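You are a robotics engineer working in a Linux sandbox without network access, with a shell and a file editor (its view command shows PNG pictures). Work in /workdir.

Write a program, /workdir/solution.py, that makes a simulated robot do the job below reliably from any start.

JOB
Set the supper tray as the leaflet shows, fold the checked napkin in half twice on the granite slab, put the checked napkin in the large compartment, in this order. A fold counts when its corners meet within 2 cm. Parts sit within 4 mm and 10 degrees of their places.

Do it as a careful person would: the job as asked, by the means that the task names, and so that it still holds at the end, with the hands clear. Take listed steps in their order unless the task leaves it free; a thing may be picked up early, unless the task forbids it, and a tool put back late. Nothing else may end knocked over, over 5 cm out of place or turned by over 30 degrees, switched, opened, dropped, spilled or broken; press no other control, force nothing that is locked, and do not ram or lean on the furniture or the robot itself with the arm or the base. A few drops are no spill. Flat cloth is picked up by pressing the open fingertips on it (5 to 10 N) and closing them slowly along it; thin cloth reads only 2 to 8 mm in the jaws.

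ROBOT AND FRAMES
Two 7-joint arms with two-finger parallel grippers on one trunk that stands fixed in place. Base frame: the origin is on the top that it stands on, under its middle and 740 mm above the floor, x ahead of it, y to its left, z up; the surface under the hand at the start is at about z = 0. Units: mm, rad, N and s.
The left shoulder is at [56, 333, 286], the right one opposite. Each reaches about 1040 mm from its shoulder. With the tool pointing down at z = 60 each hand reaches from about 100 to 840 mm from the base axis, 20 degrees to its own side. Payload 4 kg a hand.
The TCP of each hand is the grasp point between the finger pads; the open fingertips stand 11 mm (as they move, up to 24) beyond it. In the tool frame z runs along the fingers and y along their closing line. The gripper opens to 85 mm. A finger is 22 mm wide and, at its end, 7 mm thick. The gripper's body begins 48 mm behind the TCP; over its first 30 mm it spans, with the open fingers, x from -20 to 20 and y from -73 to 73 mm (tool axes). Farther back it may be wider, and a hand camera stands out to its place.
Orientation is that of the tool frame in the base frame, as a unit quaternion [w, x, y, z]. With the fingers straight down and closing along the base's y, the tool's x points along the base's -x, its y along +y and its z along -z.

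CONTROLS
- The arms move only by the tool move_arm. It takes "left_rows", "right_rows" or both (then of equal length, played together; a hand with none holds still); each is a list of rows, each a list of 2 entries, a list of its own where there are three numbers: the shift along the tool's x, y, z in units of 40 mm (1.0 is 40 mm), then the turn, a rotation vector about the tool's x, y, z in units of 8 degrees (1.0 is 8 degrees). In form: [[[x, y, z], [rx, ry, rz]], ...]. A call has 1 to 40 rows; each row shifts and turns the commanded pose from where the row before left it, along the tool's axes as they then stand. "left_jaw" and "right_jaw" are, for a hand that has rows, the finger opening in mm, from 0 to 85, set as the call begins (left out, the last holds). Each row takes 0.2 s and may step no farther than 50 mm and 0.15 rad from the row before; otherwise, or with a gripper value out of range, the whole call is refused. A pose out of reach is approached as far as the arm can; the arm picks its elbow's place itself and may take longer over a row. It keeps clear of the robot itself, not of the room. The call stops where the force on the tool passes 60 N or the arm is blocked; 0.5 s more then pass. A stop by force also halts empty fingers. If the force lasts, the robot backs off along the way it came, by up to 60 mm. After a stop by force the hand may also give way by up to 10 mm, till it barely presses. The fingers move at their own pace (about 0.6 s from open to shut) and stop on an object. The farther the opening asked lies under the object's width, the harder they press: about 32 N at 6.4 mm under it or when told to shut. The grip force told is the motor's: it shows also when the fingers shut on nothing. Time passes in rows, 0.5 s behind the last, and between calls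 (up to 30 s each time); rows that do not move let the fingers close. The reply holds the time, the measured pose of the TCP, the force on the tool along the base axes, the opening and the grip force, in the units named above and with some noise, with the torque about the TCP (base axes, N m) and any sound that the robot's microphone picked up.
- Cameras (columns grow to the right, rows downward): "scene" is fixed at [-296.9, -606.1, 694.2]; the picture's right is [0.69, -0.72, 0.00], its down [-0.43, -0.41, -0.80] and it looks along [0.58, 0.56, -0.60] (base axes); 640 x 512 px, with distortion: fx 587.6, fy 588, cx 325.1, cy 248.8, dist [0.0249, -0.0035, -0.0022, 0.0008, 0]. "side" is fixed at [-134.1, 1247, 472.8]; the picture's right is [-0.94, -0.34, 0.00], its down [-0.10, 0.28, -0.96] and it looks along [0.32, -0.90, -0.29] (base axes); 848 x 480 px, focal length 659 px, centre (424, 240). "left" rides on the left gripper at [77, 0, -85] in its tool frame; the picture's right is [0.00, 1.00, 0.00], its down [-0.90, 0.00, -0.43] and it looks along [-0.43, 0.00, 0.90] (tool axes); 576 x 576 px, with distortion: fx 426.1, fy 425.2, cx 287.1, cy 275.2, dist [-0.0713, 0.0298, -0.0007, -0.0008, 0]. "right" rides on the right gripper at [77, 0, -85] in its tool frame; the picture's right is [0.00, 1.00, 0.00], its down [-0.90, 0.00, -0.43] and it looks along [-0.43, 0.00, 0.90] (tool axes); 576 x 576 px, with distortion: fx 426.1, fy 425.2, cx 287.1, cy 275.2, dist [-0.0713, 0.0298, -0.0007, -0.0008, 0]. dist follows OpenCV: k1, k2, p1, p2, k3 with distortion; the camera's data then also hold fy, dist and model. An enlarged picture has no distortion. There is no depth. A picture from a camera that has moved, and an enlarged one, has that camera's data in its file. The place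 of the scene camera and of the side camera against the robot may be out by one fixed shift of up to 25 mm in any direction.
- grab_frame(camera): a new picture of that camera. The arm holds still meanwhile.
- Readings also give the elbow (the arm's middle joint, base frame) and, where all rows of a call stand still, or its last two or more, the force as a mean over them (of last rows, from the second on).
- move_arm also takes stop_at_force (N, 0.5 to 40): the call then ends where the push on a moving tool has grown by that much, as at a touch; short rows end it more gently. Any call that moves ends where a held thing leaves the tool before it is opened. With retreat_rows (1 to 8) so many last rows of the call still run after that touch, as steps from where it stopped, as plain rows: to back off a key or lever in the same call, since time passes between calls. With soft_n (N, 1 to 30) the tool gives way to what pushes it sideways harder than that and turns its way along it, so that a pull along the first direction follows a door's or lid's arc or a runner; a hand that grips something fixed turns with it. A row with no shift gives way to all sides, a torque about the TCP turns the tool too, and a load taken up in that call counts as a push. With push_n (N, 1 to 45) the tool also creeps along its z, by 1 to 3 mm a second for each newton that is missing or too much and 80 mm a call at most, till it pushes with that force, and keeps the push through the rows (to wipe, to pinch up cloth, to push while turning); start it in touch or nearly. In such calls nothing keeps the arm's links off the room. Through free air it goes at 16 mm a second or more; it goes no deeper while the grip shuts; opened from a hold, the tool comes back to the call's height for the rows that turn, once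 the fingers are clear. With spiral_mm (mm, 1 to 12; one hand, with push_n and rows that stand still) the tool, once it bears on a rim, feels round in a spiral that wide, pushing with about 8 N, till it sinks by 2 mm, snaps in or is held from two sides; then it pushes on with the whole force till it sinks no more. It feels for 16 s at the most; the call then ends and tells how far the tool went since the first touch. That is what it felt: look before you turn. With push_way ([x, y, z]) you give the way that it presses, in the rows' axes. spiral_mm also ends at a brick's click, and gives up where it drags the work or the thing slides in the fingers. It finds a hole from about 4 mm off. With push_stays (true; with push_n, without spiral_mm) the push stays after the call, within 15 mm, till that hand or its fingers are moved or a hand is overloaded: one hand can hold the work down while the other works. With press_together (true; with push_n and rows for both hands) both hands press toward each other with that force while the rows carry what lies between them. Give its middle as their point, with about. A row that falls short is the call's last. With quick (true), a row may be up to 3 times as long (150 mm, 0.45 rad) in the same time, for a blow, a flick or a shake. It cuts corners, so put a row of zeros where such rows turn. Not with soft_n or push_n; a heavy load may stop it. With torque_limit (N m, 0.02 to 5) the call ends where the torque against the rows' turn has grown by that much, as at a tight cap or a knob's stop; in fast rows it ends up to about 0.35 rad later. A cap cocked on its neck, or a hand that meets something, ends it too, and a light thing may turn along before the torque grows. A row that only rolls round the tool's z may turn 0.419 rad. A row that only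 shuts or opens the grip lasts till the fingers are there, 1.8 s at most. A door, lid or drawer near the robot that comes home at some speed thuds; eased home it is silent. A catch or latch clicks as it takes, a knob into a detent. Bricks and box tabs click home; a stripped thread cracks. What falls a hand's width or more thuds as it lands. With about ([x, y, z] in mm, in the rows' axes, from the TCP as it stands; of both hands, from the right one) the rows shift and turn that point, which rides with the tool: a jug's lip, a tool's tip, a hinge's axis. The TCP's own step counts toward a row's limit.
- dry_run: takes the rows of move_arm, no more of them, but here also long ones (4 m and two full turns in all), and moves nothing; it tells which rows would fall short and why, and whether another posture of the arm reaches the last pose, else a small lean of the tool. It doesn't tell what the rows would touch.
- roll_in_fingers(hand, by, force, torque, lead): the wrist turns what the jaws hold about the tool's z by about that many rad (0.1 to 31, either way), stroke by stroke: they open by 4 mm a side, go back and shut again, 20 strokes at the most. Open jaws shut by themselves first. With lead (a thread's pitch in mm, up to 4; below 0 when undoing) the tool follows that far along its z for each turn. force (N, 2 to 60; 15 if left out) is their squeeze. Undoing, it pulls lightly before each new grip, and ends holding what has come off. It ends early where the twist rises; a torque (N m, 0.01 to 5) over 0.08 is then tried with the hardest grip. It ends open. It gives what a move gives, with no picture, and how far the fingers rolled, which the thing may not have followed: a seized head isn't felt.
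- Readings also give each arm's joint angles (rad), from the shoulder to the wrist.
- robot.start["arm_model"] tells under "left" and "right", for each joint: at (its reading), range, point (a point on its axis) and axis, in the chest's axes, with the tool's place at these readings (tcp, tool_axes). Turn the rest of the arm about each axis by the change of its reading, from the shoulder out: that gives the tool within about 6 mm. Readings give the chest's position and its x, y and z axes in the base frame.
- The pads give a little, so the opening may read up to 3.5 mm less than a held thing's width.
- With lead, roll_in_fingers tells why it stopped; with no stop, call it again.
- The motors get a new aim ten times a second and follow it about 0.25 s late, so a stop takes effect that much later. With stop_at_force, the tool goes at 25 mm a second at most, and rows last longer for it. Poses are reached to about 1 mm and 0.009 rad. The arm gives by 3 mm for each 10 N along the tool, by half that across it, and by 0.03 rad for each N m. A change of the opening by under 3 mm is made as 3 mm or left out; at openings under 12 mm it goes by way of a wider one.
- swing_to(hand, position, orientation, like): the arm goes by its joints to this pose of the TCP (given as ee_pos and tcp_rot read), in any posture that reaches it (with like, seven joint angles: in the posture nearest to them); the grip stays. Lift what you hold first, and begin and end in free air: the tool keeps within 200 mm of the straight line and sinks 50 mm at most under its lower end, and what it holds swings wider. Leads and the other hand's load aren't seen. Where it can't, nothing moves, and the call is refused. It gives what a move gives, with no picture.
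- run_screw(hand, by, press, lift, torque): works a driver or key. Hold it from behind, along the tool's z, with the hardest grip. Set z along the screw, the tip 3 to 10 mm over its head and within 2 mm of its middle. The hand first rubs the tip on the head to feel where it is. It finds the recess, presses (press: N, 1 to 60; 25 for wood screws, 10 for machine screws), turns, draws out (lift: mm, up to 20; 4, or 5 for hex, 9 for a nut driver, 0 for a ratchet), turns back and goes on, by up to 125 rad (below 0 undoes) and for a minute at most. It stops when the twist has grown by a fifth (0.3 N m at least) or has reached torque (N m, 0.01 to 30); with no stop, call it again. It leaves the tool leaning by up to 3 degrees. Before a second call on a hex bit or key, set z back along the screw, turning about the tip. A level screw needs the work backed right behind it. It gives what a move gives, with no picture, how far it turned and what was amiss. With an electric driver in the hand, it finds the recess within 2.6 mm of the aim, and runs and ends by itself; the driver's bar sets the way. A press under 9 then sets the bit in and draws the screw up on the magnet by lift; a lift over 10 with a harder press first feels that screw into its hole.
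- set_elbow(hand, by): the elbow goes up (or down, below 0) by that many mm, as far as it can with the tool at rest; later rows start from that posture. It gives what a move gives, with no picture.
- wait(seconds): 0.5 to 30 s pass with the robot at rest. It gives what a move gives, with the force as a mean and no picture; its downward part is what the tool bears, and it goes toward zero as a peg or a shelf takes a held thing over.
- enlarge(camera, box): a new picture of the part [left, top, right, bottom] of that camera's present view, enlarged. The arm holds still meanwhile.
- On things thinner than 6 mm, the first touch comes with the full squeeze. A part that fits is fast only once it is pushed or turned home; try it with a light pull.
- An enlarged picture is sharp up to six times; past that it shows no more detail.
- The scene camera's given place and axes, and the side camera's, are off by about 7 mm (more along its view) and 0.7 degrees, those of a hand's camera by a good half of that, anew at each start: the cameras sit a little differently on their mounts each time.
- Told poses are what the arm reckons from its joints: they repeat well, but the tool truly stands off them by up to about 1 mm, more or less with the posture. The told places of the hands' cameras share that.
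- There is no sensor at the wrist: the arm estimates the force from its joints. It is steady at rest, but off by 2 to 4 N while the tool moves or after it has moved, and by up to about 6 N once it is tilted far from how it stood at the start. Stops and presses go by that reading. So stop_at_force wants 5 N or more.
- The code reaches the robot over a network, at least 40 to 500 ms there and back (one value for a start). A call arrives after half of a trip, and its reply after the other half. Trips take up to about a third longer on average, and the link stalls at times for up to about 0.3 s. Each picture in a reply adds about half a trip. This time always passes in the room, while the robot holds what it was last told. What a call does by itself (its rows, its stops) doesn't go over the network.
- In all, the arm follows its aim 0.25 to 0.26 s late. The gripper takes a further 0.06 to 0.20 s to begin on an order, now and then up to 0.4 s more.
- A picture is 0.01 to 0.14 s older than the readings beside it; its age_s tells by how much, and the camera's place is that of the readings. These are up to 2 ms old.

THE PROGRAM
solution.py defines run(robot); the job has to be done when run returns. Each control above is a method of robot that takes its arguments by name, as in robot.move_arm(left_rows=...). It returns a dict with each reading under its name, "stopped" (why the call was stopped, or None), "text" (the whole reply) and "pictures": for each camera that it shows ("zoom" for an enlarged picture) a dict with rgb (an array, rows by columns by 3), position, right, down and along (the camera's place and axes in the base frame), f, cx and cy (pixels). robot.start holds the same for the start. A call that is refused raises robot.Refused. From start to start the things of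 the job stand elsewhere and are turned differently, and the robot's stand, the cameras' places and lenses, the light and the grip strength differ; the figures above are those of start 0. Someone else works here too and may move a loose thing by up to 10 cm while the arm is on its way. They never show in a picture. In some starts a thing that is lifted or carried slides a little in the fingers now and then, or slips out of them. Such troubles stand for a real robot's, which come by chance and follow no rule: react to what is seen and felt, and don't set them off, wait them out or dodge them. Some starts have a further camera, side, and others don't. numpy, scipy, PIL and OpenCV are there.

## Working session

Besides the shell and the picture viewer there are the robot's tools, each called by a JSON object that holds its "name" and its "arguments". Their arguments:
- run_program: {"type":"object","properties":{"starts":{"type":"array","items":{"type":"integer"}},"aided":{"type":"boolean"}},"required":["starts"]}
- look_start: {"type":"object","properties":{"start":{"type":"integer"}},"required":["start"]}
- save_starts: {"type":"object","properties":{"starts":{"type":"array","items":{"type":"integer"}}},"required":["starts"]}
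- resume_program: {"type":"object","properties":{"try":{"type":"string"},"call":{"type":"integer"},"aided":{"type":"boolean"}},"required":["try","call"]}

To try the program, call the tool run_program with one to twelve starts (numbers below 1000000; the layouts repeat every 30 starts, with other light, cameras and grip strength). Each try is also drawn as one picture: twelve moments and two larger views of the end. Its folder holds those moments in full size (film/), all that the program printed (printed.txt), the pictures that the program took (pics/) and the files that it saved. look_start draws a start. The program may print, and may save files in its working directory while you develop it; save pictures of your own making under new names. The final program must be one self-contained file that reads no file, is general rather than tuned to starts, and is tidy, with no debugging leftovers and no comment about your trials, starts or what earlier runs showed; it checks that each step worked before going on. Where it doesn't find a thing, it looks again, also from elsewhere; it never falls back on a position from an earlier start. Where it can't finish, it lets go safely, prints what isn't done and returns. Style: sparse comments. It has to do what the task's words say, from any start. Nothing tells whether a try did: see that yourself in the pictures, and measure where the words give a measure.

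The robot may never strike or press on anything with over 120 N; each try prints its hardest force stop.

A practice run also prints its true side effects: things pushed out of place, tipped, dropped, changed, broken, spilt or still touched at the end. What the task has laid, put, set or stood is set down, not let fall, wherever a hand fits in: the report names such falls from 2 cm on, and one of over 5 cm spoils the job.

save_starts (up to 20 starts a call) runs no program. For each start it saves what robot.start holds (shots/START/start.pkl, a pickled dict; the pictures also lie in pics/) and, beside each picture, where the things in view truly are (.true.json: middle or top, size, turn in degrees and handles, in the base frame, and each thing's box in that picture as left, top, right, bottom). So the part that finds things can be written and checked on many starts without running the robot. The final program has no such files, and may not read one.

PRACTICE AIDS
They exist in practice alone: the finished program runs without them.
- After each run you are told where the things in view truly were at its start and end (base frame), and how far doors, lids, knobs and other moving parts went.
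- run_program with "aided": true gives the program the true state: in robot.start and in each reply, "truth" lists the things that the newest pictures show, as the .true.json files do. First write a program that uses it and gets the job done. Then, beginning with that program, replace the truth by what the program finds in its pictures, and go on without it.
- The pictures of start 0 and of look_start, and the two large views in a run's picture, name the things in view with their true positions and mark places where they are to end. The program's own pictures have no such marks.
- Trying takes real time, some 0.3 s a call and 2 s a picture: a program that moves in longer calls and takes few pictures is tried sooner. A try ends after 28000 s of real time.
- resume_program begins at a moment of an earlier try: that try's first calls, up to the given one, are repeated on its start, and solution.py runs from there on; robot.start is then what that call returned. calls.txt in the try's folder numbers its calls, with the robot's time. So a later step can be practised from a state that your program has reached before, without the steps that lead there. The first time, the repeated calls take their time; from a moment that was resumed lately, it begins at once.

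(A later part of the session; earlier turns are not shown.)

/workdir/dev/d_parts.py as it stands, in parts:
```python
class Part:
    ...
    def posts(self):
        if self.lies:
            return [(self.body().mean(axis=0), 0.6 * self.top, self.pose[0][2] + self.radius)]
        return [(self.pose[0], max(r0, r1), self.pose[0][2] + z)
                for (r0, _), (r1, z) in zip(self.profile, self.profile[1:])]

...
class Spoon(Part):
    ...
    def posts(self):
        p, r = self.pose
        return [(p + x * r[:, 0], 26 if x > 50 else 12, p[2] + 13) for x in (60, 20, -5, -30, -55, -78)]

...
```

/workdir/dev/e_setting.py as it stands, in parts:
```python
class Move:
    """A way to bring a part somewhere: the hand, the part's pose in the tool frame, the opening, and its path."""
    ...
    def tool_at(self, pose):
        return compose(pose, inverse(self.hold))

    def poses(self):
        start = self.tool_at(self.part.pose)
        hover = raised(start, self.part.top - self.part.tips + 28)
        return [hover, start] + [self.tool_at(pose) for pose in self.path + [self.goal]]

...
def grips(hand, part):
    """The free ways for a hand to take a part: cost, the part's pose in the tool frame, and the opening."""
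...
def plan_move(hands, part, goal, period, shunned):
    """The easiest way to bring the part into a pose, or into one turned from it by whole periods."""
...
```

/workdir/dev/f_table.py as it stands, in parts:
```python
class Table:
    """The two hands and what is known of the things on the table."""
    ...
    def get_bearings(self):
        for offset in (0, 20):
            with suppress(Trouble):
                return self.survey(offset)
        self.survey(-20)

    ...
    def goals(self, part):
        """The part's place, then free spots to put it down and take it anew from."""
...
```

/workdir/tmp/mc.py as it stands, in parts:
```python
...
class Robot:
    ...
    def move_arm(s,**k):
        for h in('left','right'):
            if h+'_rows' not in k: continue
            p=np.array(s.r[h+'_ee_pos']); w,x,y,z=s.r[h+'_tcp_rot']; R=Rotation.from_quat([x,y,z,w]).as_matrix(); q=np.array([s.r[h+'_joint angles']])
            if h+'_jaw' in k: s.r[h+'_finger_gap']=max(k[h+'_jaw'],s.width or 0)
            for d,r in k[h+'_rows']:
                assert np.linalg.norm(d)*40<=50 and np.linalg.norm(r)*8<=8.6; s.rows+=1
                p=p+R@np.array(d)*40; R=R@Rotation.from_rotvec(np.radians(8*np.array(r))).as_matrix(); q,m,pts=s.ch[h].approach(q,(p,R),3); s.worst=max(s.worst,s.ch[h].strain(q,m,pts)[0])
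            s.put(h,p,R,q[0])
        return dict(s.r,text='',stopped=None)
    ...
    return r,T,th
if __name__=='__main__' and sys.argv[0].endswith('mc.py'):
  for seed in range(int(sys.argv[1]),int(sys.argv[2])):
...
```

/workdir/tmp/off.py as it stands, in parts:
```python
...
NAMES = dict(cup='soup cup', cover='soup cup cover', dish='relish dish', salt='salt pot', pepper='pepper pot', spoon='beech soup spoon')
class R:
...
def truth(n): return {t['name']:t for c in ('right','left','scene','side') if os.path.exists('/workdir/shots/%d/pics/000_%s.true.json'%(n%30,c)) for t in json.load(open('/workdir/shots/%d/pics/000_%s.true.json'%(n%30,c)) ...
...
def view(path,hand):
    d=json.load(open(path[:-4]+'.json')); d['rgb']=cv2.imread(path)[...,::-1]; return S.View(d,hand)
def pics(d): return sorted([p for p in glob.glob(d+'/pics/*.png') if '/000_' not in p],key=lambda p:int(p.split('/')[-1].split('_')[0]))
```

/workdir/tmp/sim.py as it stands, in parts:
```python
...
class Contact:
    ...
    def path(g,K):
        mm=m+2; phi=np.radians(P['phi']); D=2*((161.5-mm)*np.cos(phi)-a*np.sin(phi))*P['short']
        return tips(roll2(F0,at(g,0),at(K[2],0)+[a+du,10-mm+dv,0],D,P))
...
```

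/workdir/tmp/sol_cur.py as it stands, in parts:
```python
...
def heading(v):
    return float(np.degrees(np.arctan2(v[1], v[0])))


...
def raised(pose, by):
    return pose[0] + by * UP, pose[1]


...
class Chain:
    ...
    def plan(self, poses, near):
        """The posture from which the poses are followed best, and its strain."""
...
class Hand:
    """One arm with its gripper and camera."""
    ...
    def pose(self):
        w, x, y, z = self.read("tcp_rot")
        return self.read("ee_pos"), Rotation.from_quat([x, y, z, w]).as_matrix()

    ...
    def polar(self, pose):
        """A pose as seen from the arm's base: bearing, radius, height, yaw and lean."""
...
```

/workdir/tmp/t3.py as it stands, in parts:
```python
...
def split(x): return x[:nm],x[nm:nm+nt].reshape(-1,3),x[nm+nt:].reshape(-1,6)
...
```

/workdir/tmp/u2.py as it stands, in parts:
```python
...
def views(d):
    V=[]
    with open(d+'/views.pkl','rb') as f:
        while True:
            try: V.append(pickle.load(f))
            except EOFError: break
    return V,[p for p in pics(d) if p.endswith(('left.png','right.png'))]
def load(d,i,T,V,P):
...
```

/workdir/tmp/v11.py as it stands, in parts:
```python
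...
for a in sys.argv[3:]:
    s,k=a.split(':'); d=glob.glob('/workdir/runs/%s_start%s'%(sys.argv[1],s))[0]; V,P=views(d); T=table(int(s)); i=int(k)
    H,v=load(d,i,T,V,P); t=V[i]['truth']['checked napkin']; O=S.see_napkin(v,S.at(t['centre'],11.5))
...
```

View /workdir/runs/068_start100606/film.png

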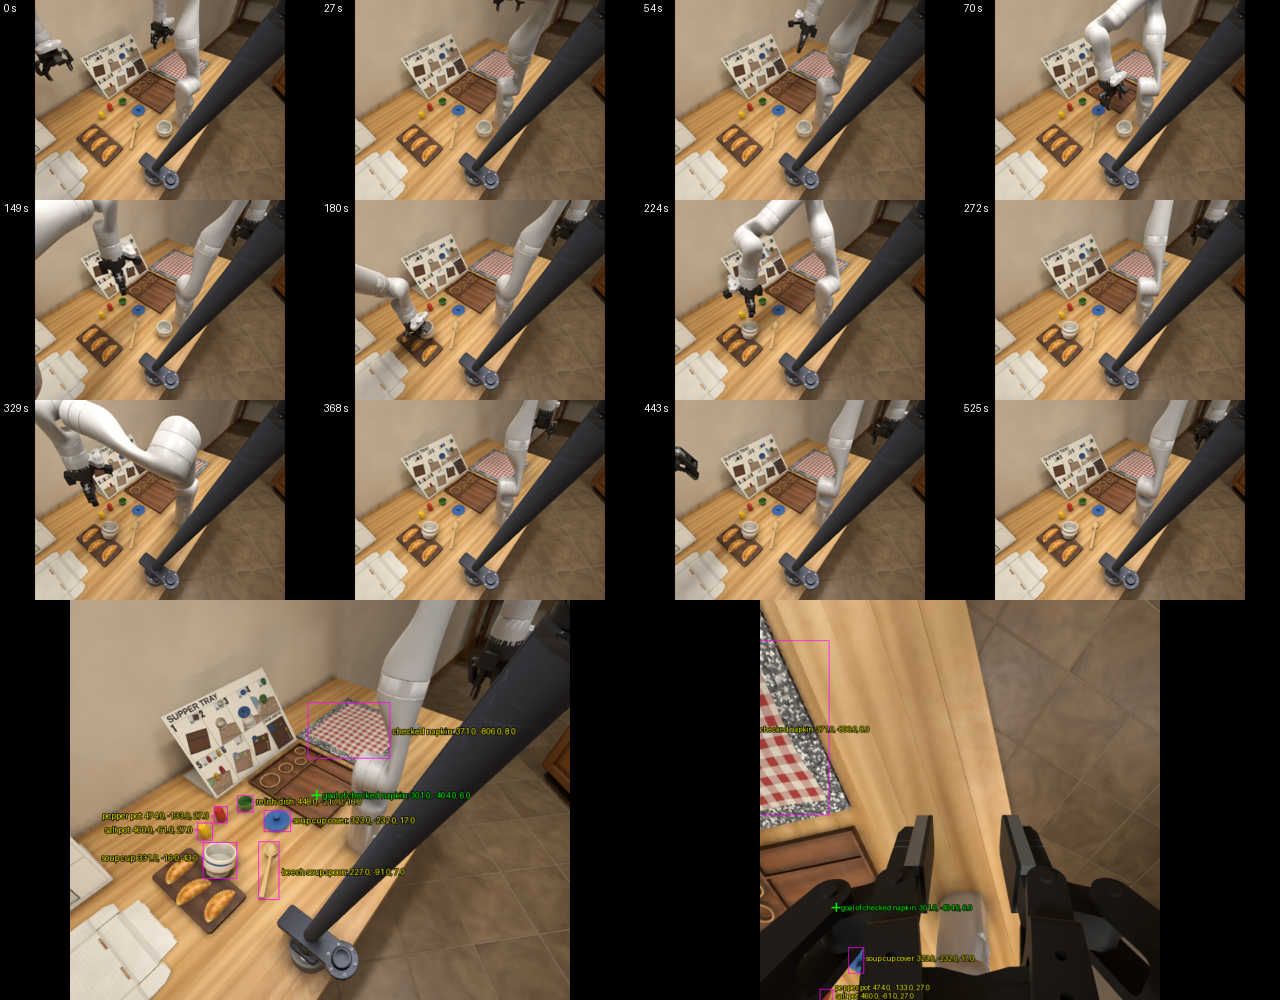

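```bash
cd /workdir && cat dev/d_parts.py
```

```text
class Part:
    """A round part. Its pose is the middle of its foot and its turn."""

    period, under, pitches = None, (), (0, 15, 30)

    def __init__(self, name, profile, grip, spots, tint, shades=None):
        """grip: the fingertips' height and the width between them.
        spots: how far ahead of, beside and above that it may be taken, and the opening to come with.
        tint: the mix of colours in which it stands out; shades: the bounds of its two hues."""
        self.name, self.profile, self.tint, self.shades = name, profile, np.float32(tint), shades
        (self.tips, self.width), self.spots = grip, spots
        self.radius, self.top = np.max(profile, axis=0)
        self.shape = np.array([r * way(a) + z * UP for r, z in profile for a in range(0, 360, 10)])
        self.pose, self.placed, self.bias = None, False, np.zeros(3)

    @property
    def lies(self):
        return self.pose[1][2, 2] < 0.5

    def body(self, pose=None):
        p, r = pose or self.pose
        return p + self.shape @ r.T

    def posts(self):
        if self.lies:
            return [(self.body().mean(axis=0), 0.6 * self.top, self.pose[0][2] + self.radius)]
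        return [(self.pose[0], max(r0, r1), self.pose[0][2] + z)
                for (r0, _), (r1, z) in zip(self.profile, self.profile[1:])]

    def moved(self, before):
        """How far its foot or its top has moved."""
        return max(norm(self.pose[0] - before[0] + z * (self.pose[1] - before[1])[:, 2]) for z in (0, self.top))

    def leaning(self, pose, room):
        """Poses near the given one in which the part leans on something."""
        middle, leans = pose[0] + 0.6 * self.top * pose[1][:, 2], [turn(way(a), 14) for a in range(0, 360, 90)]
        z = room.level(pose[0]) + self.profile[0][0] / 4
        return [pose] + [(at(middle - 0.6 * self.top * lean[:, 2], z), lean @ upright(pose[1])) for lean in leans]

    def grip_yaws(self):
        return heading(self.pose[1][:, 2]) + np.array([0, 180]) if self.lies else range(0, 360, 15)

    def edges(self, view, pose):
        """Points of the part that show as its outline, and the outward normals in the picture."""
        pixels = view.project(self.body(pose))
        hull = cv2.convexHull(pixels.astype(np.float32), returnPoints=False)[:, 0]
        hull = np.append(hull, hull[0])
        run = np.append(0, np.cumsum(np.linalg.norm(np.diff(pixels[hull], axis=0), axis=1)))
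        points = np.stack([np.interp(np.arange(100) / 100 * run[-1], run, c) for c in self.shape[hull].T], axis=1)
        pixels = view.project(pose[0] + points @ pose[1].T)
        along = np.roll(pixels, -1, axis=0) - np.roll(pixels, 1, axis=0)
        return points, along[:, ::-1] * [1, -1] / np.maximum(np.linalg.norm(along, axis=1), 1e-6)[:, None]

    def turned(self, view, pose):
        """The pose, with a turn about the part's axis where marks show it."""
        return pose

    def guesses(self, view, centre, half, level):
        """Poses at which a patch of its colour and size shows."""
        points = grid(at(centre, level + 0.6 * self.top), 0, half, 3)
        rgb, free = view.sample(points, view.balanced(1.0)) + 0.01, view.sample(points, view.free) > 0
        (a, b), (a0, a1, b0, b1) = hues(rgb), self.shades
        votes = np.float32((a > a0) & (a < a1) & (b > b0) & (b < b1) & (rgb.max(axis=-1) > 0.35) & free)
        away = np.linalg.norm(grid(np.zeros(3), 0, 75, 3), axis=-1) - self.radius
        inside, around = away < -2, np.abs(away - 24) < 8
        score = cv2.filter2D(votes, -1, inside / inside.sum() - 1.5 * around / around.sum()) - 0.25
        return [(at(points[i], level), np.eye(3)) for i in peaks(score, 3, 15)]


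class Cup(Part):
    """The soup cup; it is held by its wall and seen by its light rim."""

    pitches = (0, 15, 30, 42)

    def edges(self, view, pose):
        out = np.array([way(a) for a in range(0, 360, 6)])
        points = np.vstack([40.7 * out, 37.8 * out]) + self.top * UP
        return points, view.across(pose[0] + points @ pose[1].T, np.vstack([out, -out]) @ pose[1].T, pose[1][:, 2])[1]


class Cover(Part):
    under = ("cup",)


class Pot(Part):
    """A salt or pepper pot; its x runs toward one of its three holes."""

    def leaning(self, pose, room):
        middle, z = pose[0] + self.top / 2 * pose[1][:, 2], room.level(pose[0]) + self.radius + 0.5
        lying = [turn(way(a), 93) for a in range(0, 360, 30)]
        return super().leaning(pose, room) + [(at(middle - self.top / 2 * r[:, 2], z), r) for r in lying]

    def turned(self, view, pose):
        if pose[1][2, 2] < 0.9:
            return pose
        top = pose[0] + self.top * pose[1][:, 2]
        light = np.log(view.sample(grid(top, 0, 11, 0.25), view.colours()[..., 0]) + 1)
        dark = ndimage.gaussian_filter(light, 9) - ndimage.gaussian_filter(light, 2.5)
        scores = []
        for yaw in range(120):
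            holes = [np.rint(44 + 22 * way(yaw + a)).astype(int) for a in (0, 120, 240)]
            three = np.array([dark[i - 9:i + 10, j - 9:j + 10] for i, j, _ in holes])
            scores.append(np.max(three.min(axis=0) + three.mean(axis=0)))
        if max(scores) < 0.12:
            return pose
        self.period = 120
        return pose[0], turn(pose[1][:, 2], (np.argmax(scores) - heading(pose[1][:, 0]) + 60) % 120 - 60) @ pose[1]


class Spoon(Part):
    """The spoon; its x runs toward the bowl."""

    period, pitches = 360, (0, 15, 30, 40)

    def __init__(self):
        spots = [(0, 0, 0, 30), (22, 0, 0, 22), (-30, 0, 0, 30)]
        super().__init__("spoon", [(8, 0), (8, 12)], (2, 11.5), spots, (0, 0.35, 0.65))
        hollow = [[62.3 + 23.3 * c, 17.3 * s, 12, *-unit([c / 26, s / 20, 0])]
                  for c, s, _ in map(way, range(0, 360, 12))]
        bowl = [[62.3 + 26.2 * c, 20 * s, 12, *unit([c / 26, s / 20, 0])] for c, s, _ in map(way, range(-156, 157, 12))]
        sides = [[x, s * np.interp(x, [-86, 34], [7.1, 4.55]), 11, 0, s, 0] for s in (1, -1) for x in range(-82, 31, 4)]
        end = [[-85.3, y, 11, -1, 0, 0] for y in (-4, -2, 0, 2, 4)]
        self.outline, self.normals = np.hsplit(np.array(hollow + bowl + sides + end), 2)
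        self.shape = np.vstack([self.outline[30::2], self.outline[30::2] * [1, 1, 0]])

    def posts(self):
        p, r = self.pose
        return [(p + x * r[:, 0], 26 if x > 50 else 12, p[2] + 13) for x in (60, 20, -5, -30, -55, -78)]

    def moved(self, before):
        return max(norm(self.pose[0] - before[0] + x * (self.pose[1] - before[1])[:, 0]) for x in (-55, 55))

    def leaning(self, pose, room):
        return [pose] + [(at(pose[0], z), upright(pose[1]) @ turn([0, 1, 0], a))
                         for z, a in ((18, 0), (10, 9), (10, -9))]

    def grip_yaws(self):
        return heading(self.pose[1][:, 0]) + np.array([0, 180])

    def edges(self, view, pose):
        return self.outline, view.across(pose[0] + self.outline @ pose[1].T, self.normals @ pose[1].T, pose[1][:, 2])[1]

    def guesses(self, view, centre, half, level):
        """Poses at which a dark oval shows with a light handle leading to it."""
        points = grid(at(centre, level + 11), 0, half, 1.5)
        rgb, free = view.sample(points, view.balanced(0.7)) + 0.01, view.sample(points, view.free)
        wooden = cv2.dilate(np.uint8(np.hypot(*hues(rgb)) < 0.25), disc(1)) * cv2.erode(free, disc(1))
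        slope = np.stack(np.gradient(np.log(rgb @ self.tint)), axis=-1)
        slope *= (wooden / (np.linalg.norm(slope, axis=-1) + 0.04))[..., None]
        outline, handle = (self.outline - [62.3, 0, 0]) / 1.5, self.outline[:, 0] < 34
        padded, ovals = np.pad(slope, ((20, 20), (20, 20), (0, 0))), np.zeros(free.shape)
        for r in (turn(UP, yaw) for yaw in range(0, 180, 15)):
            cells, normals = np.rint(outline[:30] @ r.T).astype(int) + 20, np.float32(self.normals[:30] @ r.T)
            falls = [padded[i:i + len(free), j:j + len(free)] @ -n[:2] for (i, j, _), n in zip(cells, normals)]
            ovals = np.maximum(ovals, np.mean(falls, axis=0))
        turns, found = np.array([turn(UP, yaw).T for yaw in range(360)]), []
        for i, j in peaks(ovals, 8, 12):
            cells = np.float32(outline @ turns + [i, j, 0])
            falls = -np.sum(cv2.remap(slope, cells[..., 1], cells[..., 0], cv2.INTER_LINEAR)
                            * (self.normals @ turns)[..., :2], axis=-1)
            sides = falls[:, handle].mean(axis=1)
            r = turns[np.argmax(sides)].T
            found.append((sides.max() + ovals[i, j], at(points[i, j] - 62.3 * r[:, 0], level), r))
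        return [f[1:] for f in sorted(found, key=lambda f: -f[0])[:2] if f[0] > 0.55]


def make_parts():
    pot = [(16.4, 1.4), (15.9, 19), (13.4, 49), (11.2, 54)], (15, 31), [(0, 0, 0, 54), (0, 0, 18, 42)]
    return [Cup("cup", [(30.7, 0), (30.7, 9), (41, 27), (41, 68)], (42, 4), [(0, 39, 0, 30), (0, -39, 0, 30)],
                (0, 0, 0.7), (-0.42, -0.08, -0.55, -0.17)),
            Cover("cover", [(36, 0), (42, 8), (42, 11), (11, 18), (11, 34)], (20, 21), [(0, 0, 0, 44)],
                  (-1.3, 0, 1), (-9, -0.4, -9, -0.55)),
            Part("dish", [(19.8, 0), (23, 16), (26, 32)], (15, 51), [(0, 0, 0, 72)],
                 (-1, 1.3, -0.3), (-9, -0.35, -0.15, 9)),
            Pot("salt", *pot, (0.5, 0.5, -1), (-0.25, 0.25, 0.5, 9)),
            Pot("pepper", *pot, (1, -1.1, 0), (0.5, 9, -9, 9)), Spoon()]


def fit_part(view, part, pose, give, pivot=None):
    """The pose that suits the picture, and the share of the part's outline that is met.
    give: how far it may be off, in shifts (mm) and turns (degrees) of the pivot's frame."""
    image, give = view.balanced() @ part.tint, np.array(give, float)
    pivot = pivot or (pose[0], np.eye(3))
    held, scale = compose(inverse(pivot), pose), view.focal[0] / norm(pose[0] - view.position)

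    def placed(x):
        change = give[:3] * x[:3], Rotation.from_rotvec(np.radians(give[3:] * x[3:])).as_matrix()
        return compose(compose(pivot, change), held)

    def shown(x, points):
        p, r = placed(x)
        return view.project(p + points @ r.T)

    points, across = part.edges(view, pose)
    counts = np.where(give[:3] > 1, np.clip(give[:3] * scale, 2, 20), 0).astype(int)
    shifts = np.array(list(product(*(np.arange(-n, n + 1) * 2.5 / max(n, 1) for n in counts))))
    world = pose[0] + points @ pose[1].T + (shifts * give[:3] @ pivot[1].T)[:, None]
    soft = cv2.GaussianBlur(image, (0, 0), 0.6 + 0.35 * scale)
    slope = np.stack(np.gradient(soft)[::-1], axis=-1) * view.free[..., None]
    slope /= np.linalg.norm(slope, axis=-1, keepdims=True) + 0.012
    score = np.clip(-np.sum(view.sample(world, slope) * across, axis=-1), 0, None) ** 2
    x = np.append(shifts[np.argmax(score.mean(axis=1) * (1 - 0.015 * np.sum(shifts ** 2, axis=1)))], np.zeros(3))

    for reach in np.array([2.5, 1.6, 1.0, 1.0]) * (1 + 0.7 * scale):
        points, across = part.edges(view, placed(x))
        pixels, steep = find_edges(view, image, shown(x, points), across, reach)
        use = steep > max(0.01, 0.15 * np.percentile(steep, 85))
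        for _ in range(4):
            here = shown(x, points)
            miss = np.sum((here - pixels) * across, axis=1) / (0.7 + 0.5 * scale)
            jac = np.array([np.sum((shown(x + d, points) - here) * across, axis=1) for d in 0.01 * np.eye(6)])
            jac *= 100 / (0.7 + 0.5 * scale)
            weight = use / (1 + 3 * miss ** 2)
            x = x - np.linalg.solve(jac * weight @ jac.T + np.eye(6), jac @ (weight * miss) + x)
    return placed(x), float(np.sum(use & (np.abs(miss) < 1.1)) / max(np.sum(steep != 0), 0.45 * len(points)))


def fit_leaning(view, part, pose, room):
    """The best fit of a part that doesn't stand straight, rated a little lower."""
    fits = [fit_part(view, part, guess, (4, 4, 3, 7, 7, 8) if guess[1][2, 2] > 0.5 else (5, 5, 0, 0, 0, 10))
            for guess in part.leaning(pose, room)]
    fits = [fit for fit in fits if fit[0][1][2, 2] < 0.5 or room.uneven(part.body(fit[0]))]
    pose, share = max(fits + [(None, 0.0)], key=lambda fit: fit[1])
    return pose, share - 0.15


def find_part(views, part, room, near=None, fallen=False):
    """The best fit of the part anywhere in the views, or round a point."""
    fits = [(None, 0.0)]
    for view in views:
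        centre, half = (view.locate(view.centre, 0), 420) if near is None else (near, 210)
        for p, r in part.guesses(view, centre, half, 0):
            if room.distance(at(p, 30), room.posts) > 0 and np.abs(p - room.slab).max() > SLAB - 10:
                fits.append(fit_part(view, part, (at(p, room.level(p)), r), (5, 5, 0, 0, 0, 3)))
                if fallen and fits[-1][1] < 0.8:
                    fits.append(fit_leaning(view, part, (at(p, room.level(p)), r), room))
    return max(fits, key=lambda fit: fit[1])
```

```bash
cd /workdir && cat dev/b_view.py; cat runs/068_start100606/pics/026_right.json
```

```text
class View:
    """A picture from a hand's camera, with the camera's place and lens."""

    def __init__(self, picture, hand):
        self.hand = hand
        self.rgb = np.ascontiguousarray(picture["rgb"], np.uint8)
        axes = np.array([picture["right"], picture["down"], picture["along"]], float)
        self.told = np.array(picture["position"], float), Rotation.from_matrix(axes.T).as_matrix()
        self.focal = np.array([picture["f"], picture.get("fy", picture["f"])], float)
        self.centre = np.array([picture["cx"], picture["cy"]], float) - 0.5
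        self.dist = np.array(picture.get("dist", np.zeros(5)), float)
        self.seat(hand.mount)
        self.free = np.ones(self.rgb.shape[:2], np.uint8)
        for box in hand_boxes(hand.gap)[:7]:
            corners = (np.array(list(product(*box))) - CAMERA) @ CAMERA_AXES
            self.hide(corners @ self.told[1].T + self.told[0], 9)
        self.free = cv2.erode(self.free, disc(1), borderValue=0)

    def hide(self, points, margin=4):
        """Leaves out what a convex body covers."""
        if ((points - self.position) @ self.axes[:, 2]).min() > 5:
            hull = cv2.convexHull(self.project(points).astype(np.int32))
            cv2.fillConvexPoly(self.free, hull, 0)
            cv2.polylines(self.free, [hull], True, 0, 2 * margin)

    def seat(self, mount):
        """Corrects the told place by a shift and a turn (degrees) in the camera's axes."""
        self.position = self.told[0] + self.told[1] @ mount[:3]
        self.axes = self.told[1] @ Rotation.from_rotvec(np.radians(mount[3:])).as_matrix()

    def project(self, points):
        local = (np.asarray(points, float) - self.position) @ self.axes
        xy = local[..., :2] / np.maximum(local[..., 2:], 1.0)
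        x, y = xy[..., 0], xy[..., 1]
        r2 = np.minimum(x * x + y * y, 1.6)
        k1, k2, p1, p2, k3 = self.dist
        radial = 1 + r2 * (k1 + r2 * (k2 + r2 * k3))
        bent = np.stack([x * radial + 2 * p1 * x * y + p2 * (r2 + 2 * x * x),
                         y * radial + 2 * p2 * x * y + p1 * (r2 + 2 * y * y)], axis=-1)
        return np.clip(bent * self.focal + self.centre, -9999, 9999)

    def rays(self, pixels):
        flat = ((np.asarray(pixels, float) - self.centre) / self.focal).reshape(-1, 1, 2)
        xy = cv2.undistortPoints(flat, np.eye(3), self.dist).reshape(np.shape(pixels))
        return np.concatenate([xy, np.ones_like(xy[..., :1])], axis=-1) @ self.axes.T

    def locate(self, pixels, z):
        """Where the pixels' rays meet the level z."""
        rays = self.rays(pixels)
        return self.position + rays * ((z - self.position[2]) / np.minimum(rays[..., 2:], -1e-3))

    def sample(self, points, image=None):
        image = self.rgb if image is None else image
        pixels = self.project(points).astype(np.float32)
        return cv2.remap(image, pixels[..., 0], pixels[..., 1], cv2.INTER_LINEAR)

    def colours(self, blur=0.6):
        return cv2.GaussianBlur(self.rgb.astype(np.float32), (0, 0), blur) + 1

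    def balanced(self, blur=0.6):
        """The colours as shares of the table's."""
        return self.colours(blur) / self.hand.wood

    def across(self, points, normals, axis=UP):
        """The pixels of edges that lie square to `axis`, and their normals in the picture."""
        pixels = self.project(points)
        tangents = self.project(points + np.cross(axis, normals)) - pixels
        across = tangents[:, ::-1] * [1, -1] / np.maximum(np.linalg.norm(tangents, axis=1), 1e-6)[:, None]
        return pixels, across * np.sign(np.sum((self.project(points + normals) - pixels) * across, axis=1))[:, None]


def hues(rgb):
    """Red against green and green against blue."""
    return np.log(rgb[..., 0] / rgb[..., 1]), np.log(rgb[..., 1] / rgb[..., 2])


def wood_colour(views):
    """The commonest warm colour, which is the table's."""
    rgb = np.vstack([view.colours(1.5)[view.free > 0][::7] for view in views])
    a, b = hues(rgb)
    near = (a > 0.1) & (a < 0.6) & (b > 0.33) & (b < 1.0) & (rgb[:, 1] > 0.5 * np.percentile(rgb[:, 1], 80))
    for _ in range(4):
        near = (np.hypot(a - np.median(a[near]), b - np.median(b[near])) < 0.12) & (rgb[:, 1] > 45)
    return np.median(rgb[near], axis=0)


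def grid(centre, yaw, half, step=1.0):
    """Points on the level of `centre`; rows run along `yaw`, columns across it."""
    a, b = (np.arange(-h, h + step / 2, step) for h in np.broadcast_to(half, 2))
    return centre + a[:, None, None] * way(yaw) + b[None, :, None] * way(yaw + 90)


def find_edges(view, image, pixels, across, reach):
    """Where `image` falls most steeply along each normal, and how steeply (0 where it is hidden)."""
    steps = np.arange(-reach - 2, reach + 2.1, 0.5)
    line = (pixels[:, None] + steps[:, None] * across[:, None]).astype(np.float32)
    seen, profile = (cv2.remap(i, line[..., 0], line[..., 1], cv2.INTER_LINEAR) for i in (view.free, image))
    fall = -2 * ndimage.gaussian_filter1d(profile, 1.5, order=1, axis=1, mode="nearest")
    best = np.argmax((fall * (1 - 0.4 * (steps / (reach + 1)) ** 2))[:, 3:-3], axis=1) + 3
    rows = np.arange(len(best))
    a, b, c = (fall[rows, best + k] for k in (-1, 0, 1))
    offset = steps[best] + 0.5 * np.clip(0.5 * (a - c) / np.minimum(a - 2 * b + c, -1e-6), -1, 1)
    return pixels + offset[:, None] * across, b * seen[rows, best] * seen[:, len(steps) // 2]


def tray_edges():
    """Top edges of the rim and the rings, their normals from light to dark, and from where they show:
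    1 from the light side, -1 from the dark side, 0 from both."""
    edges = []
    for sign, t, (inset, side) in product((1, -1), np.linspace(-0.94, 0.94, 36), ((0, -1), (TRAY_WALL, 0))):
        edges.append([sign * (TRAY[0] - inset), t * TRAY[1], TRAY[2], -sign, 0, 0, side])
        edges.append([t * TRAY[0], sign * (TRAY[1] - inset), TRAY[2], 0, -sign, 0, side])
    for (x, y, radius), angle in product(RINGS.values(), range(0, 360, 10)):
        edges.append([*(at((x, y), RING_TOP) + radius * way(angle)), *way(angle), 1])
        edges.append([*(at((x, y), RING_TOP) + (radius - 4.3) * way(angle)), *-way(angle), 1])
    edges = np.array(edges)
    return edges[:, :3], edges[:, 3:6], edges[:, 6]


def fit_tray(views, place, mount, give, reaches=(14, 9, 6, 4, 3, 2)):
    """The tray's (x, y, yaw), the camera's seat on its mount, and the share of edges met.
    give: how far the first three or all nine of these figures may be off."""
    points, normals, side = tray_edges()
    first, give, images = np.concatenate([place, mount]), np.array(give, float), []
    for view in views:
        rgb = view.colours()
        images.append((rgb[..., 1] - 0.8 * rgb[..., 2]) * 2 / np.percentile(rgb[view.free > 0, 1], 70))

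    def figures(x):
        return first + np.pad(x * give, (0, 9 - len(x)))

    def placed(x):
        for view in views:
            view.seat(figures(x)[3:])
        return points @ turn(UP, figures(x)[2]).T + at(figures(x), 0)

    def misses(x):
        world = placed(x)
        return np.concatenate([np.sum((view.project(world[use]) - pixels) * across, axis=1)
                               for view, (use, pixels, across) in zip(views, found)])

    x = np.zeros(len(give))
    for reach in reaches:
        world, darkward, found, expected = placed(x), normals @ turn(UP, place[2]).T, [], 0
        for view, image in zip(views, images):
            pixels, across = view.across(world, darkward)
            pixels, steep = find_edges(view, image, pixels, across, reach)
            bare = (np.sum((world - view.position) * darkward, axis=1) * side >= 0) & (steep != 0)
            use = bare & (steep > 0.035)
            expected += bare.sum()
            found.append((use, pixels[use], across[use]))
        # The rim's two edges are easily confused, so the rings lead while the fit is coarse.
        trust = np.concatenate([np.where(side[use] > 0, 0.15, 0.15 if reach < 5 else 0.01) for use, _, _ in found])
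        for _ in range(4):
            miss = misses(x)
            jac = np.array([misses(x + d) - miss for d in 0.01 * np.eye(len(x))]) * 100
            weight = trust / (1 + (3 * miss / reach) ** 2)
            x = x - np.linalg.solve(jac * weight @ jac.T + np.eye(len(x)), jac @ (weight * miss) + x)
    return figures(x)[:3], figures(x)[3:], float(np.sum(np.abs(misses(x)) < 1.3) / max(expected, 40))


def mosaic(views, points):
    """The table seen from above, each spot from the nearest view; NaN where none shows it."""
    nearest, plan = np.full(points.shape[:2], np.inf), np.full(points.shape, np.nan, np.float32)
    for view in views:
        distance = np.where(view.sample(points, view.free) > 0, np.linalg.norm(points - view.position, axis=-1), np.inf)
        plan[distance < nearest] = view.sample(points, view.balanced(1.0))[distance < nearest]
        nearest = np.minimum(nearest, distance)
    return plan


def peaks(score, count, apart):
    """Indices of the highest local maxima."""
    tops = np.argwhere((score >= ndimage.maximum_filter(score, apart)) & (score > 0))
    return [tuple(i) for i in tops[np.argsort(-score[tuple(tops.T)])[:count]]]


def spot_tray(views):
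    """Guesses (x, y, yaw) at the tray, the best first: a dark oblong with four light rings."""
    points = grid(at((400, 0), TRAY[2]), 0, (519, 1200), 3)
    light = np.log(np.clip(np.nan_to_num(mosaic(views, points)[..., 1], nan=0.7), 0.25, 1.0))
    found = []
    for yaw in range(0, 360, 4):
        local = grid(np.zeros(3), -yaw, 237, 3)
        beyond = np.max(np.abs(local[..., :2]) - TRAY[:2], axis=-1)
        rings = np.min([np.abs(np.hypot(local[..., 0] - x, local[..., 1] - y) - r + 2)
                        for x, y, r in RINGS.values()], axis=0)
        pairs = (np.abs(beyond - 10) < 8, np.abs(beyond + 10) < 8), (rings < 4, (np.abs(rings - 10) < 4) & (beyond < 0))
        rim, ring = (cv2.filter2D(light, -1, a / a.sum() - b / b.sum()) for a, b in pairs)
        score = np.minimum(rim, 3 * ring) + ring
        found += [(score[i], np.array([*points[i][:2], wrap(yaw)])) for i in peaks(score, 2, 40)]
    return [place for _, place in sorted(found, key=lambda f: -f[0])[:6]]


def spot_leaflets(views, tray, known=()):
    """The feet of the leaflets that stand behind the tray: the middle and the way they face from."""
    found = [(0.46, *leaflet) for leaflet in known]
    for yaw in tray[2] + np.arange(-8, 9, 2):
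        points = grid(at(tray, 4) + 240 * way(yaw), yaw, (90, 1100), 2)
        rgb = np.nan_to_num(mosaic(views, points), nan=1.0)
        a, b = hues(rgb)
        paper = ndimage.minimum_filter(np.clip(-b / 0.25, 0, 1) * (a < -0.05) * (rgb[..., 1] > 0.4), (1, 7))
        bare = np.hypot(a, b) < 0.2
        foot = np.roll(ndimage.uniform_filter(paper, (3, 7)), -2, axis=0) * ndimage.maximum_filter(
            np.roll(bare, 3, axis=0), (5, 1))
        score = ndimage.uniform_filter(foot, (1, LEAFLET + 1), mode="constant")
        score[:5] = score[-3:] = 0
        score *= np.abs(ndimage.uniform_filter(np.roll(1.0 * bare, 2, axis=0), (3, LEAFLET + 1))) ** 0.3
        found += [(score[i], at(points[i], 0), yaw) for i in peaks(score, 2, (200, LEAFLET))]
    leaflets = []
    for score, foot, yaw in sorted(found, key=lambda f: -f[0]):
        if score > 0.45 and all(norm(foot - other[0]) > 2 * LEAFLET for other in leaflets):
            leaflets.append((foot, yaw))
    return leaflets


def spot_napkin(views):
    points = grid(at((400, 0), SLAB_TOP), 0, (400, 1200), 4)
    a, b = hues(np.nan_to_num(mosaic(views, points), nan=1.0))
    red, white = (ndimage.gaussian_filter(1.0 * m, 4) for m in (a > 0.5, (b < -0.15) & (a < 0.1)))
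    score = ndimage.gaussian_filter(np.minimum(np.minimum(red, white), 0.2), 24)
    return points[peaks(score, 1, 3)[0]] if score.max() > 0.06 else None


def spot_clutter(views, room):
    """A map of the distance to other things that lie about, such as a board with food."""
    points = grid(at((400, 0), 12), 0, (400, 1200), 4)
    rgb = np.nan_to_num(mosaic(views, points), nan=1.0)
    odd = np.uint8((np.hypot(*hues(rgb)) > 0.17) & (np.minimum(rgb[..., 1], rgb[..., 2]) < 0.8))
    odd *= (room.distance(points, ("table", "clutter")) > 30) & (np.linalg.norm(points - room.slab, axis=-1) > 290)
    odd = cv2.morphologyEx(cv2.morphologyEx(cv2.medianBlur(odd, 3), cv2.MORPH_CLOSE, disc(5)), cv2.MORPH_OPEN, disc(11))
    return points[0, 0, :2], 4, 4 * cv2.distanceTransform(1 - odd, cv2.DIST_L2, 3)
{"position": [359.0, -439.1, 450.7], "right": [0.4972, -0.8676, -0.0043], "down": [-0.8626, -0.4949, 0.106], "along": [-0.0941, -0.049, -0.9944], "f": 426.1, "cx": 287.1, "cy": 275.2, "fy": 425.2, "dist": [-0.0713, 0.0298, -0.0007, -0.0008, 0], "model": "radial", "age_s": 0.046}
```

```bash
cd /workdir/tmp && cat > rp.py <<'EOF'
"""replay the survey of an unaided run from its pictures"""
from off import *
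import time
def replay(d):
    n=int(d.split('start')[1]); T=S.Table(R(n)); P=[p for p in pics(d) if p.endswith(('left.png','right.png'))]; it=iter(P); T.P=P; T.it=it
    def look(h,*a,**k):
        p=next(it); assert p.endswith(h.side+'.png'),(p,h.side); h.readings[h.side+'_finger_gap']=85; return view(p,h)
    S.Hand.look_at=look; S.Hand.park=lambda h:None
    T.get_bearings(); return T
def cmap(T,path):
    c,st,away=T.room.clutter; im=cv2.cvtColor(np.clip(away*2,0,255).astype(np.uint8),cv2.COLOR_GRAY2BGR)
    for name,ps in T.room.posts.items():
        for p,r,t in ps: cv2.circle(im,(int((p[1]-c[1])/st),int((p[0]-c[0])/st)),int(r/st),(0,0,255),1)
    cv2.imwrite(path,cv2.resize(im[::-1,::-1],None,fx=2,fy=2))
if __name__=='__main__':
    T=replay(glob.glob('/workdir/runs/%s_start%s'%(sys.argv[1],sys.argv[2]))[0]); print(T.room.tray,[(p.name,p.pose[0]) for p in T.parts], T.room.leaflets)
    cmap(T,'m1.png'); cup=T.parts[0]
    for h in T.hands: print(h.side,h.chain.base,len(S.grips(h,cup)))
    for g in T.goals(cup):
        t=time.time(); m=S.plan_move(T.hands,cup,*g,[]); print(g[0][0],m and m.hand.side,'%.1f'%(time.time()-t))
EOF
python rp.py 068 100606; python - <<'EOF'
import sys; sys.path.insert(0,'/workdir/tmp')
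from off import *
for n in range(30):
    t=truth(n); print(n,[np.round(t[NAMES[k]]['centre'][:2]).tolist() if NAMES[k] in t else None for k in NAMES], np.round(t['granite slab']['top'][:2]))
EOF
```

```text
[ 356.9 -436.    -0.9] [('cup', array([  99.7, -200.9,    0. ])), ('cover', array([ 323.7, -231.2,    0. ])), ('dish', array([ 447.8, -216.8,    0. ])), ('salt', array([460.2, -60.8,   0. ])), ('pepper', array([ 474. , -133.2,    0. ])), ('spoon', array([227.9, -89.9,   0. ]))] [(array([ 549.6, -388.9,    0. ]), np.float64(-0.8619764900291733)), (array([546.8, 393. ,   0. ]), np.float64(-0.9017658762085379))]
right [  60.  -329.9  157.6] 66
left [ 60.  330.1 157.6] 152
[ 463.2 -349.6    6. ] None 19.6
[ 301.4 -404.2    6. ] None 15.1
0 [[277.0, 378.0], [344.0, 318.0], [460.0, 334.0], [447.0, 454.0], [530.0, 531.0], [193.0, 418.0]] [ 371. -240.]
1 [[119.0, -215.0], [304.0, -238.0], [434.0, -202.0], [503.0, -54.0], [505.0, -152.0], [233.0, -122.0]] [ 371. -806.]
2 [[270.0, 428.0], [388.0, 401.0], [500.0, 486.0], [488.0, 572.0], [584.0, 579.0], [170.0, 454.0]] [ 371. -169.]
3 [[98.0, -72.0], [260.0, -11.0], [401.0, -43.0], [429.0, 120.0], [475.0, 150.0], [228.0, 78.0]] [ 371. -593.]
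4 [[143.0, 6.0], [373.0, -22.0], [505.0, 169.0], [442.0, 121.0], [480.0, 65.0], [283.0, 100.0]] [ 371. -593.]
5 [[110.0, -59.0], [252.0, 16.0], [511.0, 169.0], [445.0, 111.0], [484.0, 57.0], [249.0, 84.0]] [ 371. -593.]
6 [[106.0, -219.0], [248.0, -190.0], [396.0, -270.0], [501.0, -48.0], [455.0, -117.0], [216.0, -116.0]] [ 371. -806.]
7 [[195.0, 393.0], [359.0, 448.0], [511.0, 457.0], [471.0, 526.0], [545.0, 609.0], [264.0, 553.0]] [ 406. -134.]
8 [[174.0, 412.0], [348.0, 394.0], [460.0, 404.0], [452.0, 499.0], [536.0, 554.0], [333.0, 525.0]] [ 371. -169.]
9 [[107.0, -208.0], [346.0, -248.0], [422.0, -176.0], [568.0, -109.0], [482.0, -127.0], [200.0, -110.0]] [ 371. -806.]
10 [[258.0, 459.0], [184.0, 398.0], [392.0, 382.0], [528.0, 585.0], [509.0, 483.0], [277.0, 522.0]] [ 371. -169.]
11 [[253.0, 339.0], [339.0, 319.0], [418.0, 375.0], [505.0, 434.0], [489.0, 507.0], [153.0, 444.0]] [ 371. -240.]
12 [[121.0, -45.0], [259.0, -2.0], [453.0, -16.0], [594.0, 133.0], [515.0, 101.0], [292.0, 63.0]] [ 371. -593.]
13 [[270.0, 349.0], [416.0, 380.0], [536.0, 542.0], [472.0, 497.0], [510.0, 434.0], [328.0, 483.0]] [ 406. -205.]
14 [[97.0, -179.0], [307.0, -244.0], [458.0, -218.0], [528.0, -63.0], [450.0, -117.0], [292.0, -150.0]] [ 371. -806.]
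15 [[212.0, 354.0], [351.0, 317.0], [418.0, 386.0], [479.0, 436.0], [508.0, 508.0], [293.0, 458.0]] [ 371. -240.]
16 [[97.0, -202.0], [323.0, -232.0], [448.0, -217.0], [460.0, -61.0], [474.0, -133.0], [227.0, -91.0]] [ 371. -806.]
17 [[207.0, 451.0], [358.0, 411.0], [511.0, 577.0], [522.0, 486.0], [457.0, 512.0], [325.0, 449.0]] [ 371. -169.]
18 [[207.0, 328.0], [355.0, 345.0], [453.0, 375.0], [494.0, 542.0], [522.0, 461.0], [167.0, 442.0]] [ 371. -240.]
19 [[265.0, 306.0], [392.0, 340.0], [568.0, 502.0], [441.0, 474.0], [472.0, 413.0], [224.0, 389.0]] [ 371. -240.]
20 [[174.0, 371.0], [350.0, 382.0], [481.0, 415.0], [532.0, 478.0], [555.0, 573.0], [251.0, 483.0]] [ 406. -205.]
21 [[158.0, 250.0], [325.0, 347.0], [489.0, 398.0], [472.0, 477.0], [553.0, 477.0], [310.0, 445.0]] [ 371. -240.]
22 [[120.0, -70.0], [257.0, 24.0], [476.0, 1.0], [445.0, 122.0], [578.0, 142.0], [237.0, 124.0]] [ 371. -593.]
23 [[100.0, 68.0], [263.0, 34.0], [419.0, 83.0], [514.0, 137.0], [450.0, 173.0], [273.0, 144.0]] [ 371. -523.]
24 [[180.0, 379.0], [355.0, 390.0], [445.0, 420.0], [571.0, 563.0], [463.0, 510.0], [277.0, 502.0]] [ 371. -169.]
25 [[203.0, 337.0], [368.0, 368.0], [516.0, 406.0], [494.0, 485.0], [557.0, 548.0], [300.0, 466.0]] [ 406. -205.]
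26 [[155.0, -86.0], [416.0, -2.0], [564.0, 147.0], [424.0, 116.0], [484.0, 66.0], [161.0, 123.0]] [ 371. -593.]
27 [[150.0, -48.0], [281.0, 2.0], [443.0, -9.0], [512.0, 68.0], [445.0, 127.0], [268.0, 99.0]] [ 371. -593.]
28 [[113.0, -175.0], [316.0, -242.0], [516.0, -141.0], [465.0, -84.0], [591.0, -55.0], [335.0, -143.0]] [ 371. -806.]
29 [[127.0, -50.0], [329.0, -22.0], [463.0, 7.0], [476.0, 150.0], [515.0, 68.0], [155.0, 129.0]] [ 371. -593.]
```

View /workdir/tmp/m1.png

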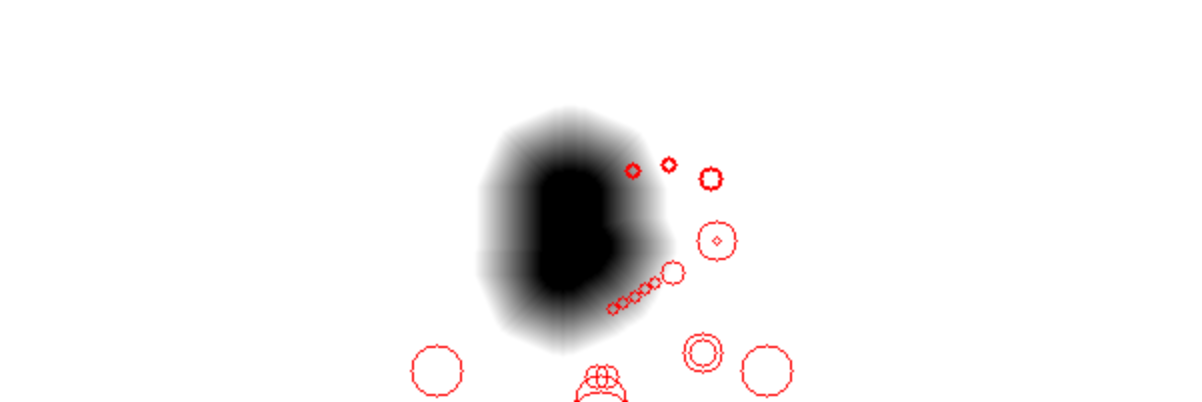

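```bash
cd /workdir/tmp && cat > rp2.py <<'EOF'
from rp import *
import collections
T=replay(glob.glob('/workdir/runs/068_start100606')[0]); cup=T.parts[0]; hands=T.hands; part=cup
pickle.dump((T.room,[p.pose for p in T.parts]),open('st16.pkl','wb')) if 0 else 0
goal,period=next(T.goals(cup))
for hand in hands:
    sweep = S.heading(goal[0] - hand.chain.base) - S.heading(part.pose[0] - hand.chain.base)
    first=(0-sweep)%30; cnt=collections.Counter()
    for cost,hold,op in sorted(S.grips(hand,part),key=lambda g:g[0])[:70]:
        m=S.Move(hand,part,hold,op,goal); tp=m.tool_at(part.pose)
        st=hand.chain.plan(m.poses()[:2] if 0 else [S.raised(tp,54),tp],hand.joints)[1]
        print(hand.side,'%.2f'%cost,hand.polar(tp),'strain %.2f'%st) if st<1.5 and hand.side=='right' else None
        cnt[st<0.9]+=1
    print(hand.side,cnt)
EOF
python rp2.py
```

```text
right 0.74 [ 86.5 154.7  68.1 153.5  13.4  26.8] strain 0.22
right 0.74 [ 86.5 154.7  68.1 -26.5  13.4  26.8] strain 0.00
right 0.74 [  59.9  157.    68.1 -149.9  -15.    26. ] strain 0.18
right 0.74 [ 59.9 157.   68.1  30.1 -15.   26. ] strain 0.00
right 0.75 [  57.8  148.4   68.1 -162.8   -8.9   28.7] strain 0.21
right 0.75 [ 57.8 148.4  68.1  17.2  -8.9  28.7] strain 0.00
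right 0.75 [ 84.  162.3  68.1 141.   18.9  23.3] strain 0.15
right 0.75 [ 84.  162.3  68.1 -39.   18.9  23.3] strain 0.00
right 0.75 [ 88.5 145.8  68.1 166.5   7.   29.2] strain 0.25
right 0.79 [ 56.3 138.7  68.1   3.7  -1.9  29.9] strain 0.00
right 0.81 [ 81.1 168.3  68.1 128.9  23.3  18.9] strain 0.02
right 0.81 [ 81.1 168.3  68.1 -51.1  23.3  18.9] strain 0.00
right 0.84 [ 77.2 173.4  67.  117.8  37.1  19.6] strain 0.00
right 0.84 [ 80.4 169.7  67.  129.6  32.4  26.7] strain 0.07
right 0.84 [ 83.5 164.1  67.  141.5  26.1  32.9] strain 0.17
right 0.84 [ 55.6 130.7  67.  169.4   7.8  41.3] strain 0.40
right 0.84 [ 86.1 156.8  67.  153.9  18.5  37.7] strain 0.28
right 0.84 [  56.4  141.    67.  -176.4   -2.7   41.9] strain 0.49
right 0.84 [ 88.3 148.   67.  166.7   9.7  40.9] strain 0.39
right 0.84 [  58.   150.6   67.  -163.   -12.3   40.2] strain 0.38
right 0.84 [  60.3  159.    67.  -150.3  -20.8   36.5] strain 0.27
right 0.84 [ 77.2 173.4  67.  -62.2  37.1  19.6] strain 0.00
right 0.84 [ 80.4 169.7  67.  -50.4  32.4  26.7] strain 0.00
right 0.84 [ 55.6 130.7  67.  -10.6   7.8  41.3] strain 0.00
right 0.84 [ 83.5 164.1  67.  -38.5  26.1  32.9] strain 0.00
right 0.84 [ 56.4 141.   67.    3.6  -2.7  41.9] strain 0.00
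right 0.84 [ 86.1 156.8  67.  -26.1  18.5  37.7] strain 0.00
right 0.84 [ 58.  150.6  67.   17.  -12.3  40.2] strain 0.00
right 0.84 [  56.3  138.7   68.1 -176.3   -1.9   29.9] strain 0.23
right 0.88 [ 55.8 128.5  68.1 -10.8   5.6  29.5] strain 0.00
right 0.88 [ 56.1 120.3  67.  -26.1  18.4  37.7] strain 0.00
right 0.89 [ 84.7 159.8  67.8 140.3   9.6  11.5] strain 1.09
right 0.89 [ 84.7 159.8  67.8 -39.7   9.6  11.5] strain 1.10
right 0.89 [ 61.8 161.7  67.8  43.2 -10.3  10.9] strain 1.14
right 0.89 [  61.8  161.7   67.8 -136.8  -10.3   10.9] strain 1.09
right 0.89 [ 59.3 154.2  67.8  30.7  -7.7  12.9] strain 1.10
right 0.90 [ 77.9 172.3  68.1 -62.9  26.7  13.7] strain 0.00
right 0.90 [ 77.9 172.3  68.1 117.1  26.7  13.7] strain 0.00
right 0.90 [ 87.1 151.8  67.8 -27.1   6.8  13.4] strain 1.12
right 0.98 [ 73.8 175.   67.  106.2  40.3  11.7] strain 0.00
right 0.98 [ 73.8 175.   67.  -73.8  40.3  11.7] strain 0.00
right 0.98 [ 60.3 159.   67.   29.7 -20.8  36.5] strain 0.00
right 0.99 [ 56.6 118.2  68.1 -26.6  13.4  26.8] strain 0.24
right 0.99 [ 56.1 120.3  67.  153.9  18.4  37.7] strain 0.29
right 1.02 [ 74.5 174.3  68.1 105.5  28.9   8. ] strain 0.34
right 1.02 [ 74.5 174.3  68.1 -74.5  28.9   8. ] strain 0.35
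right 1.02 [  62.6  164.2   68.1 -137.6  -20.2   22.1] strain 0.17
right 1.04 [ 57.9 110.6  67.  -42.9  28.6  30.7] strain 0.00
right 1.12 [  63.1  165.9   67.  -138.1  -28.    31.3] strain 0.17
right 1.16 [ 70.3 174.5  67.  -85.3  41.9   3.4] strain 0.00
right 1.16 [ 70.3 174.5  67.   94.7  41.9   3.4] strain 0.00
right 1.17 [ 71.1 174.3  68.1  93.9  29.9   2. ] strain 0.96
right 1.17 [ 71.1 174.3  68.1 -86.1  29.9   2. ] strain 0.97
right 1.19 [ 62.6 164.2  68.1  42.4 -20.2  22.1] strain 0.00
right 1.26 [ 58.8 108.9  68.1 -43.8  20.8  21.7] strain 0.83
right 1.37 [ 67.  171.9  67.  -97.   41.7  -5.1] strain 0.77
right 1.37 [ 67.  171.9  67.   83.   41.7  -5.1] strain 0.76
right 1.40 [  59.3  154.2   67.8 -149.3   -7.7   12.9] strain 1.10
right 1.41 [ 88.5 145.8  68.1 -13.5   7.   29.2] strain 0.00
right 1.42 [ 79.7 170.7  67.  -79.7 -41.3  -7.5] strain 1.01
right 1.42 [ 79.7 170.7  67.  100.3 -41.3  -7.5] strain 1.01
right 1.50 [ 55.8 128.5  68.1 169.2   5.6  29.5] strain 0.24
right 1.63 [ 57.9 110.6  67.  137.1  28.6  30.7] strain 0.19
right 1.64 [ 87.1 151.8  67.8 152.9   6.8  13.4] strain 1.12
right 2.07 [ 61.5 102.4  67.  118.5  36.9  20.1] strain 0.27
right 2.07 [ 61.5 102.4  67.  -61.5  36.9  20.1] strain 0.28
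right Counter({True: 54, False: 12})
left Counter({True: 70})
```

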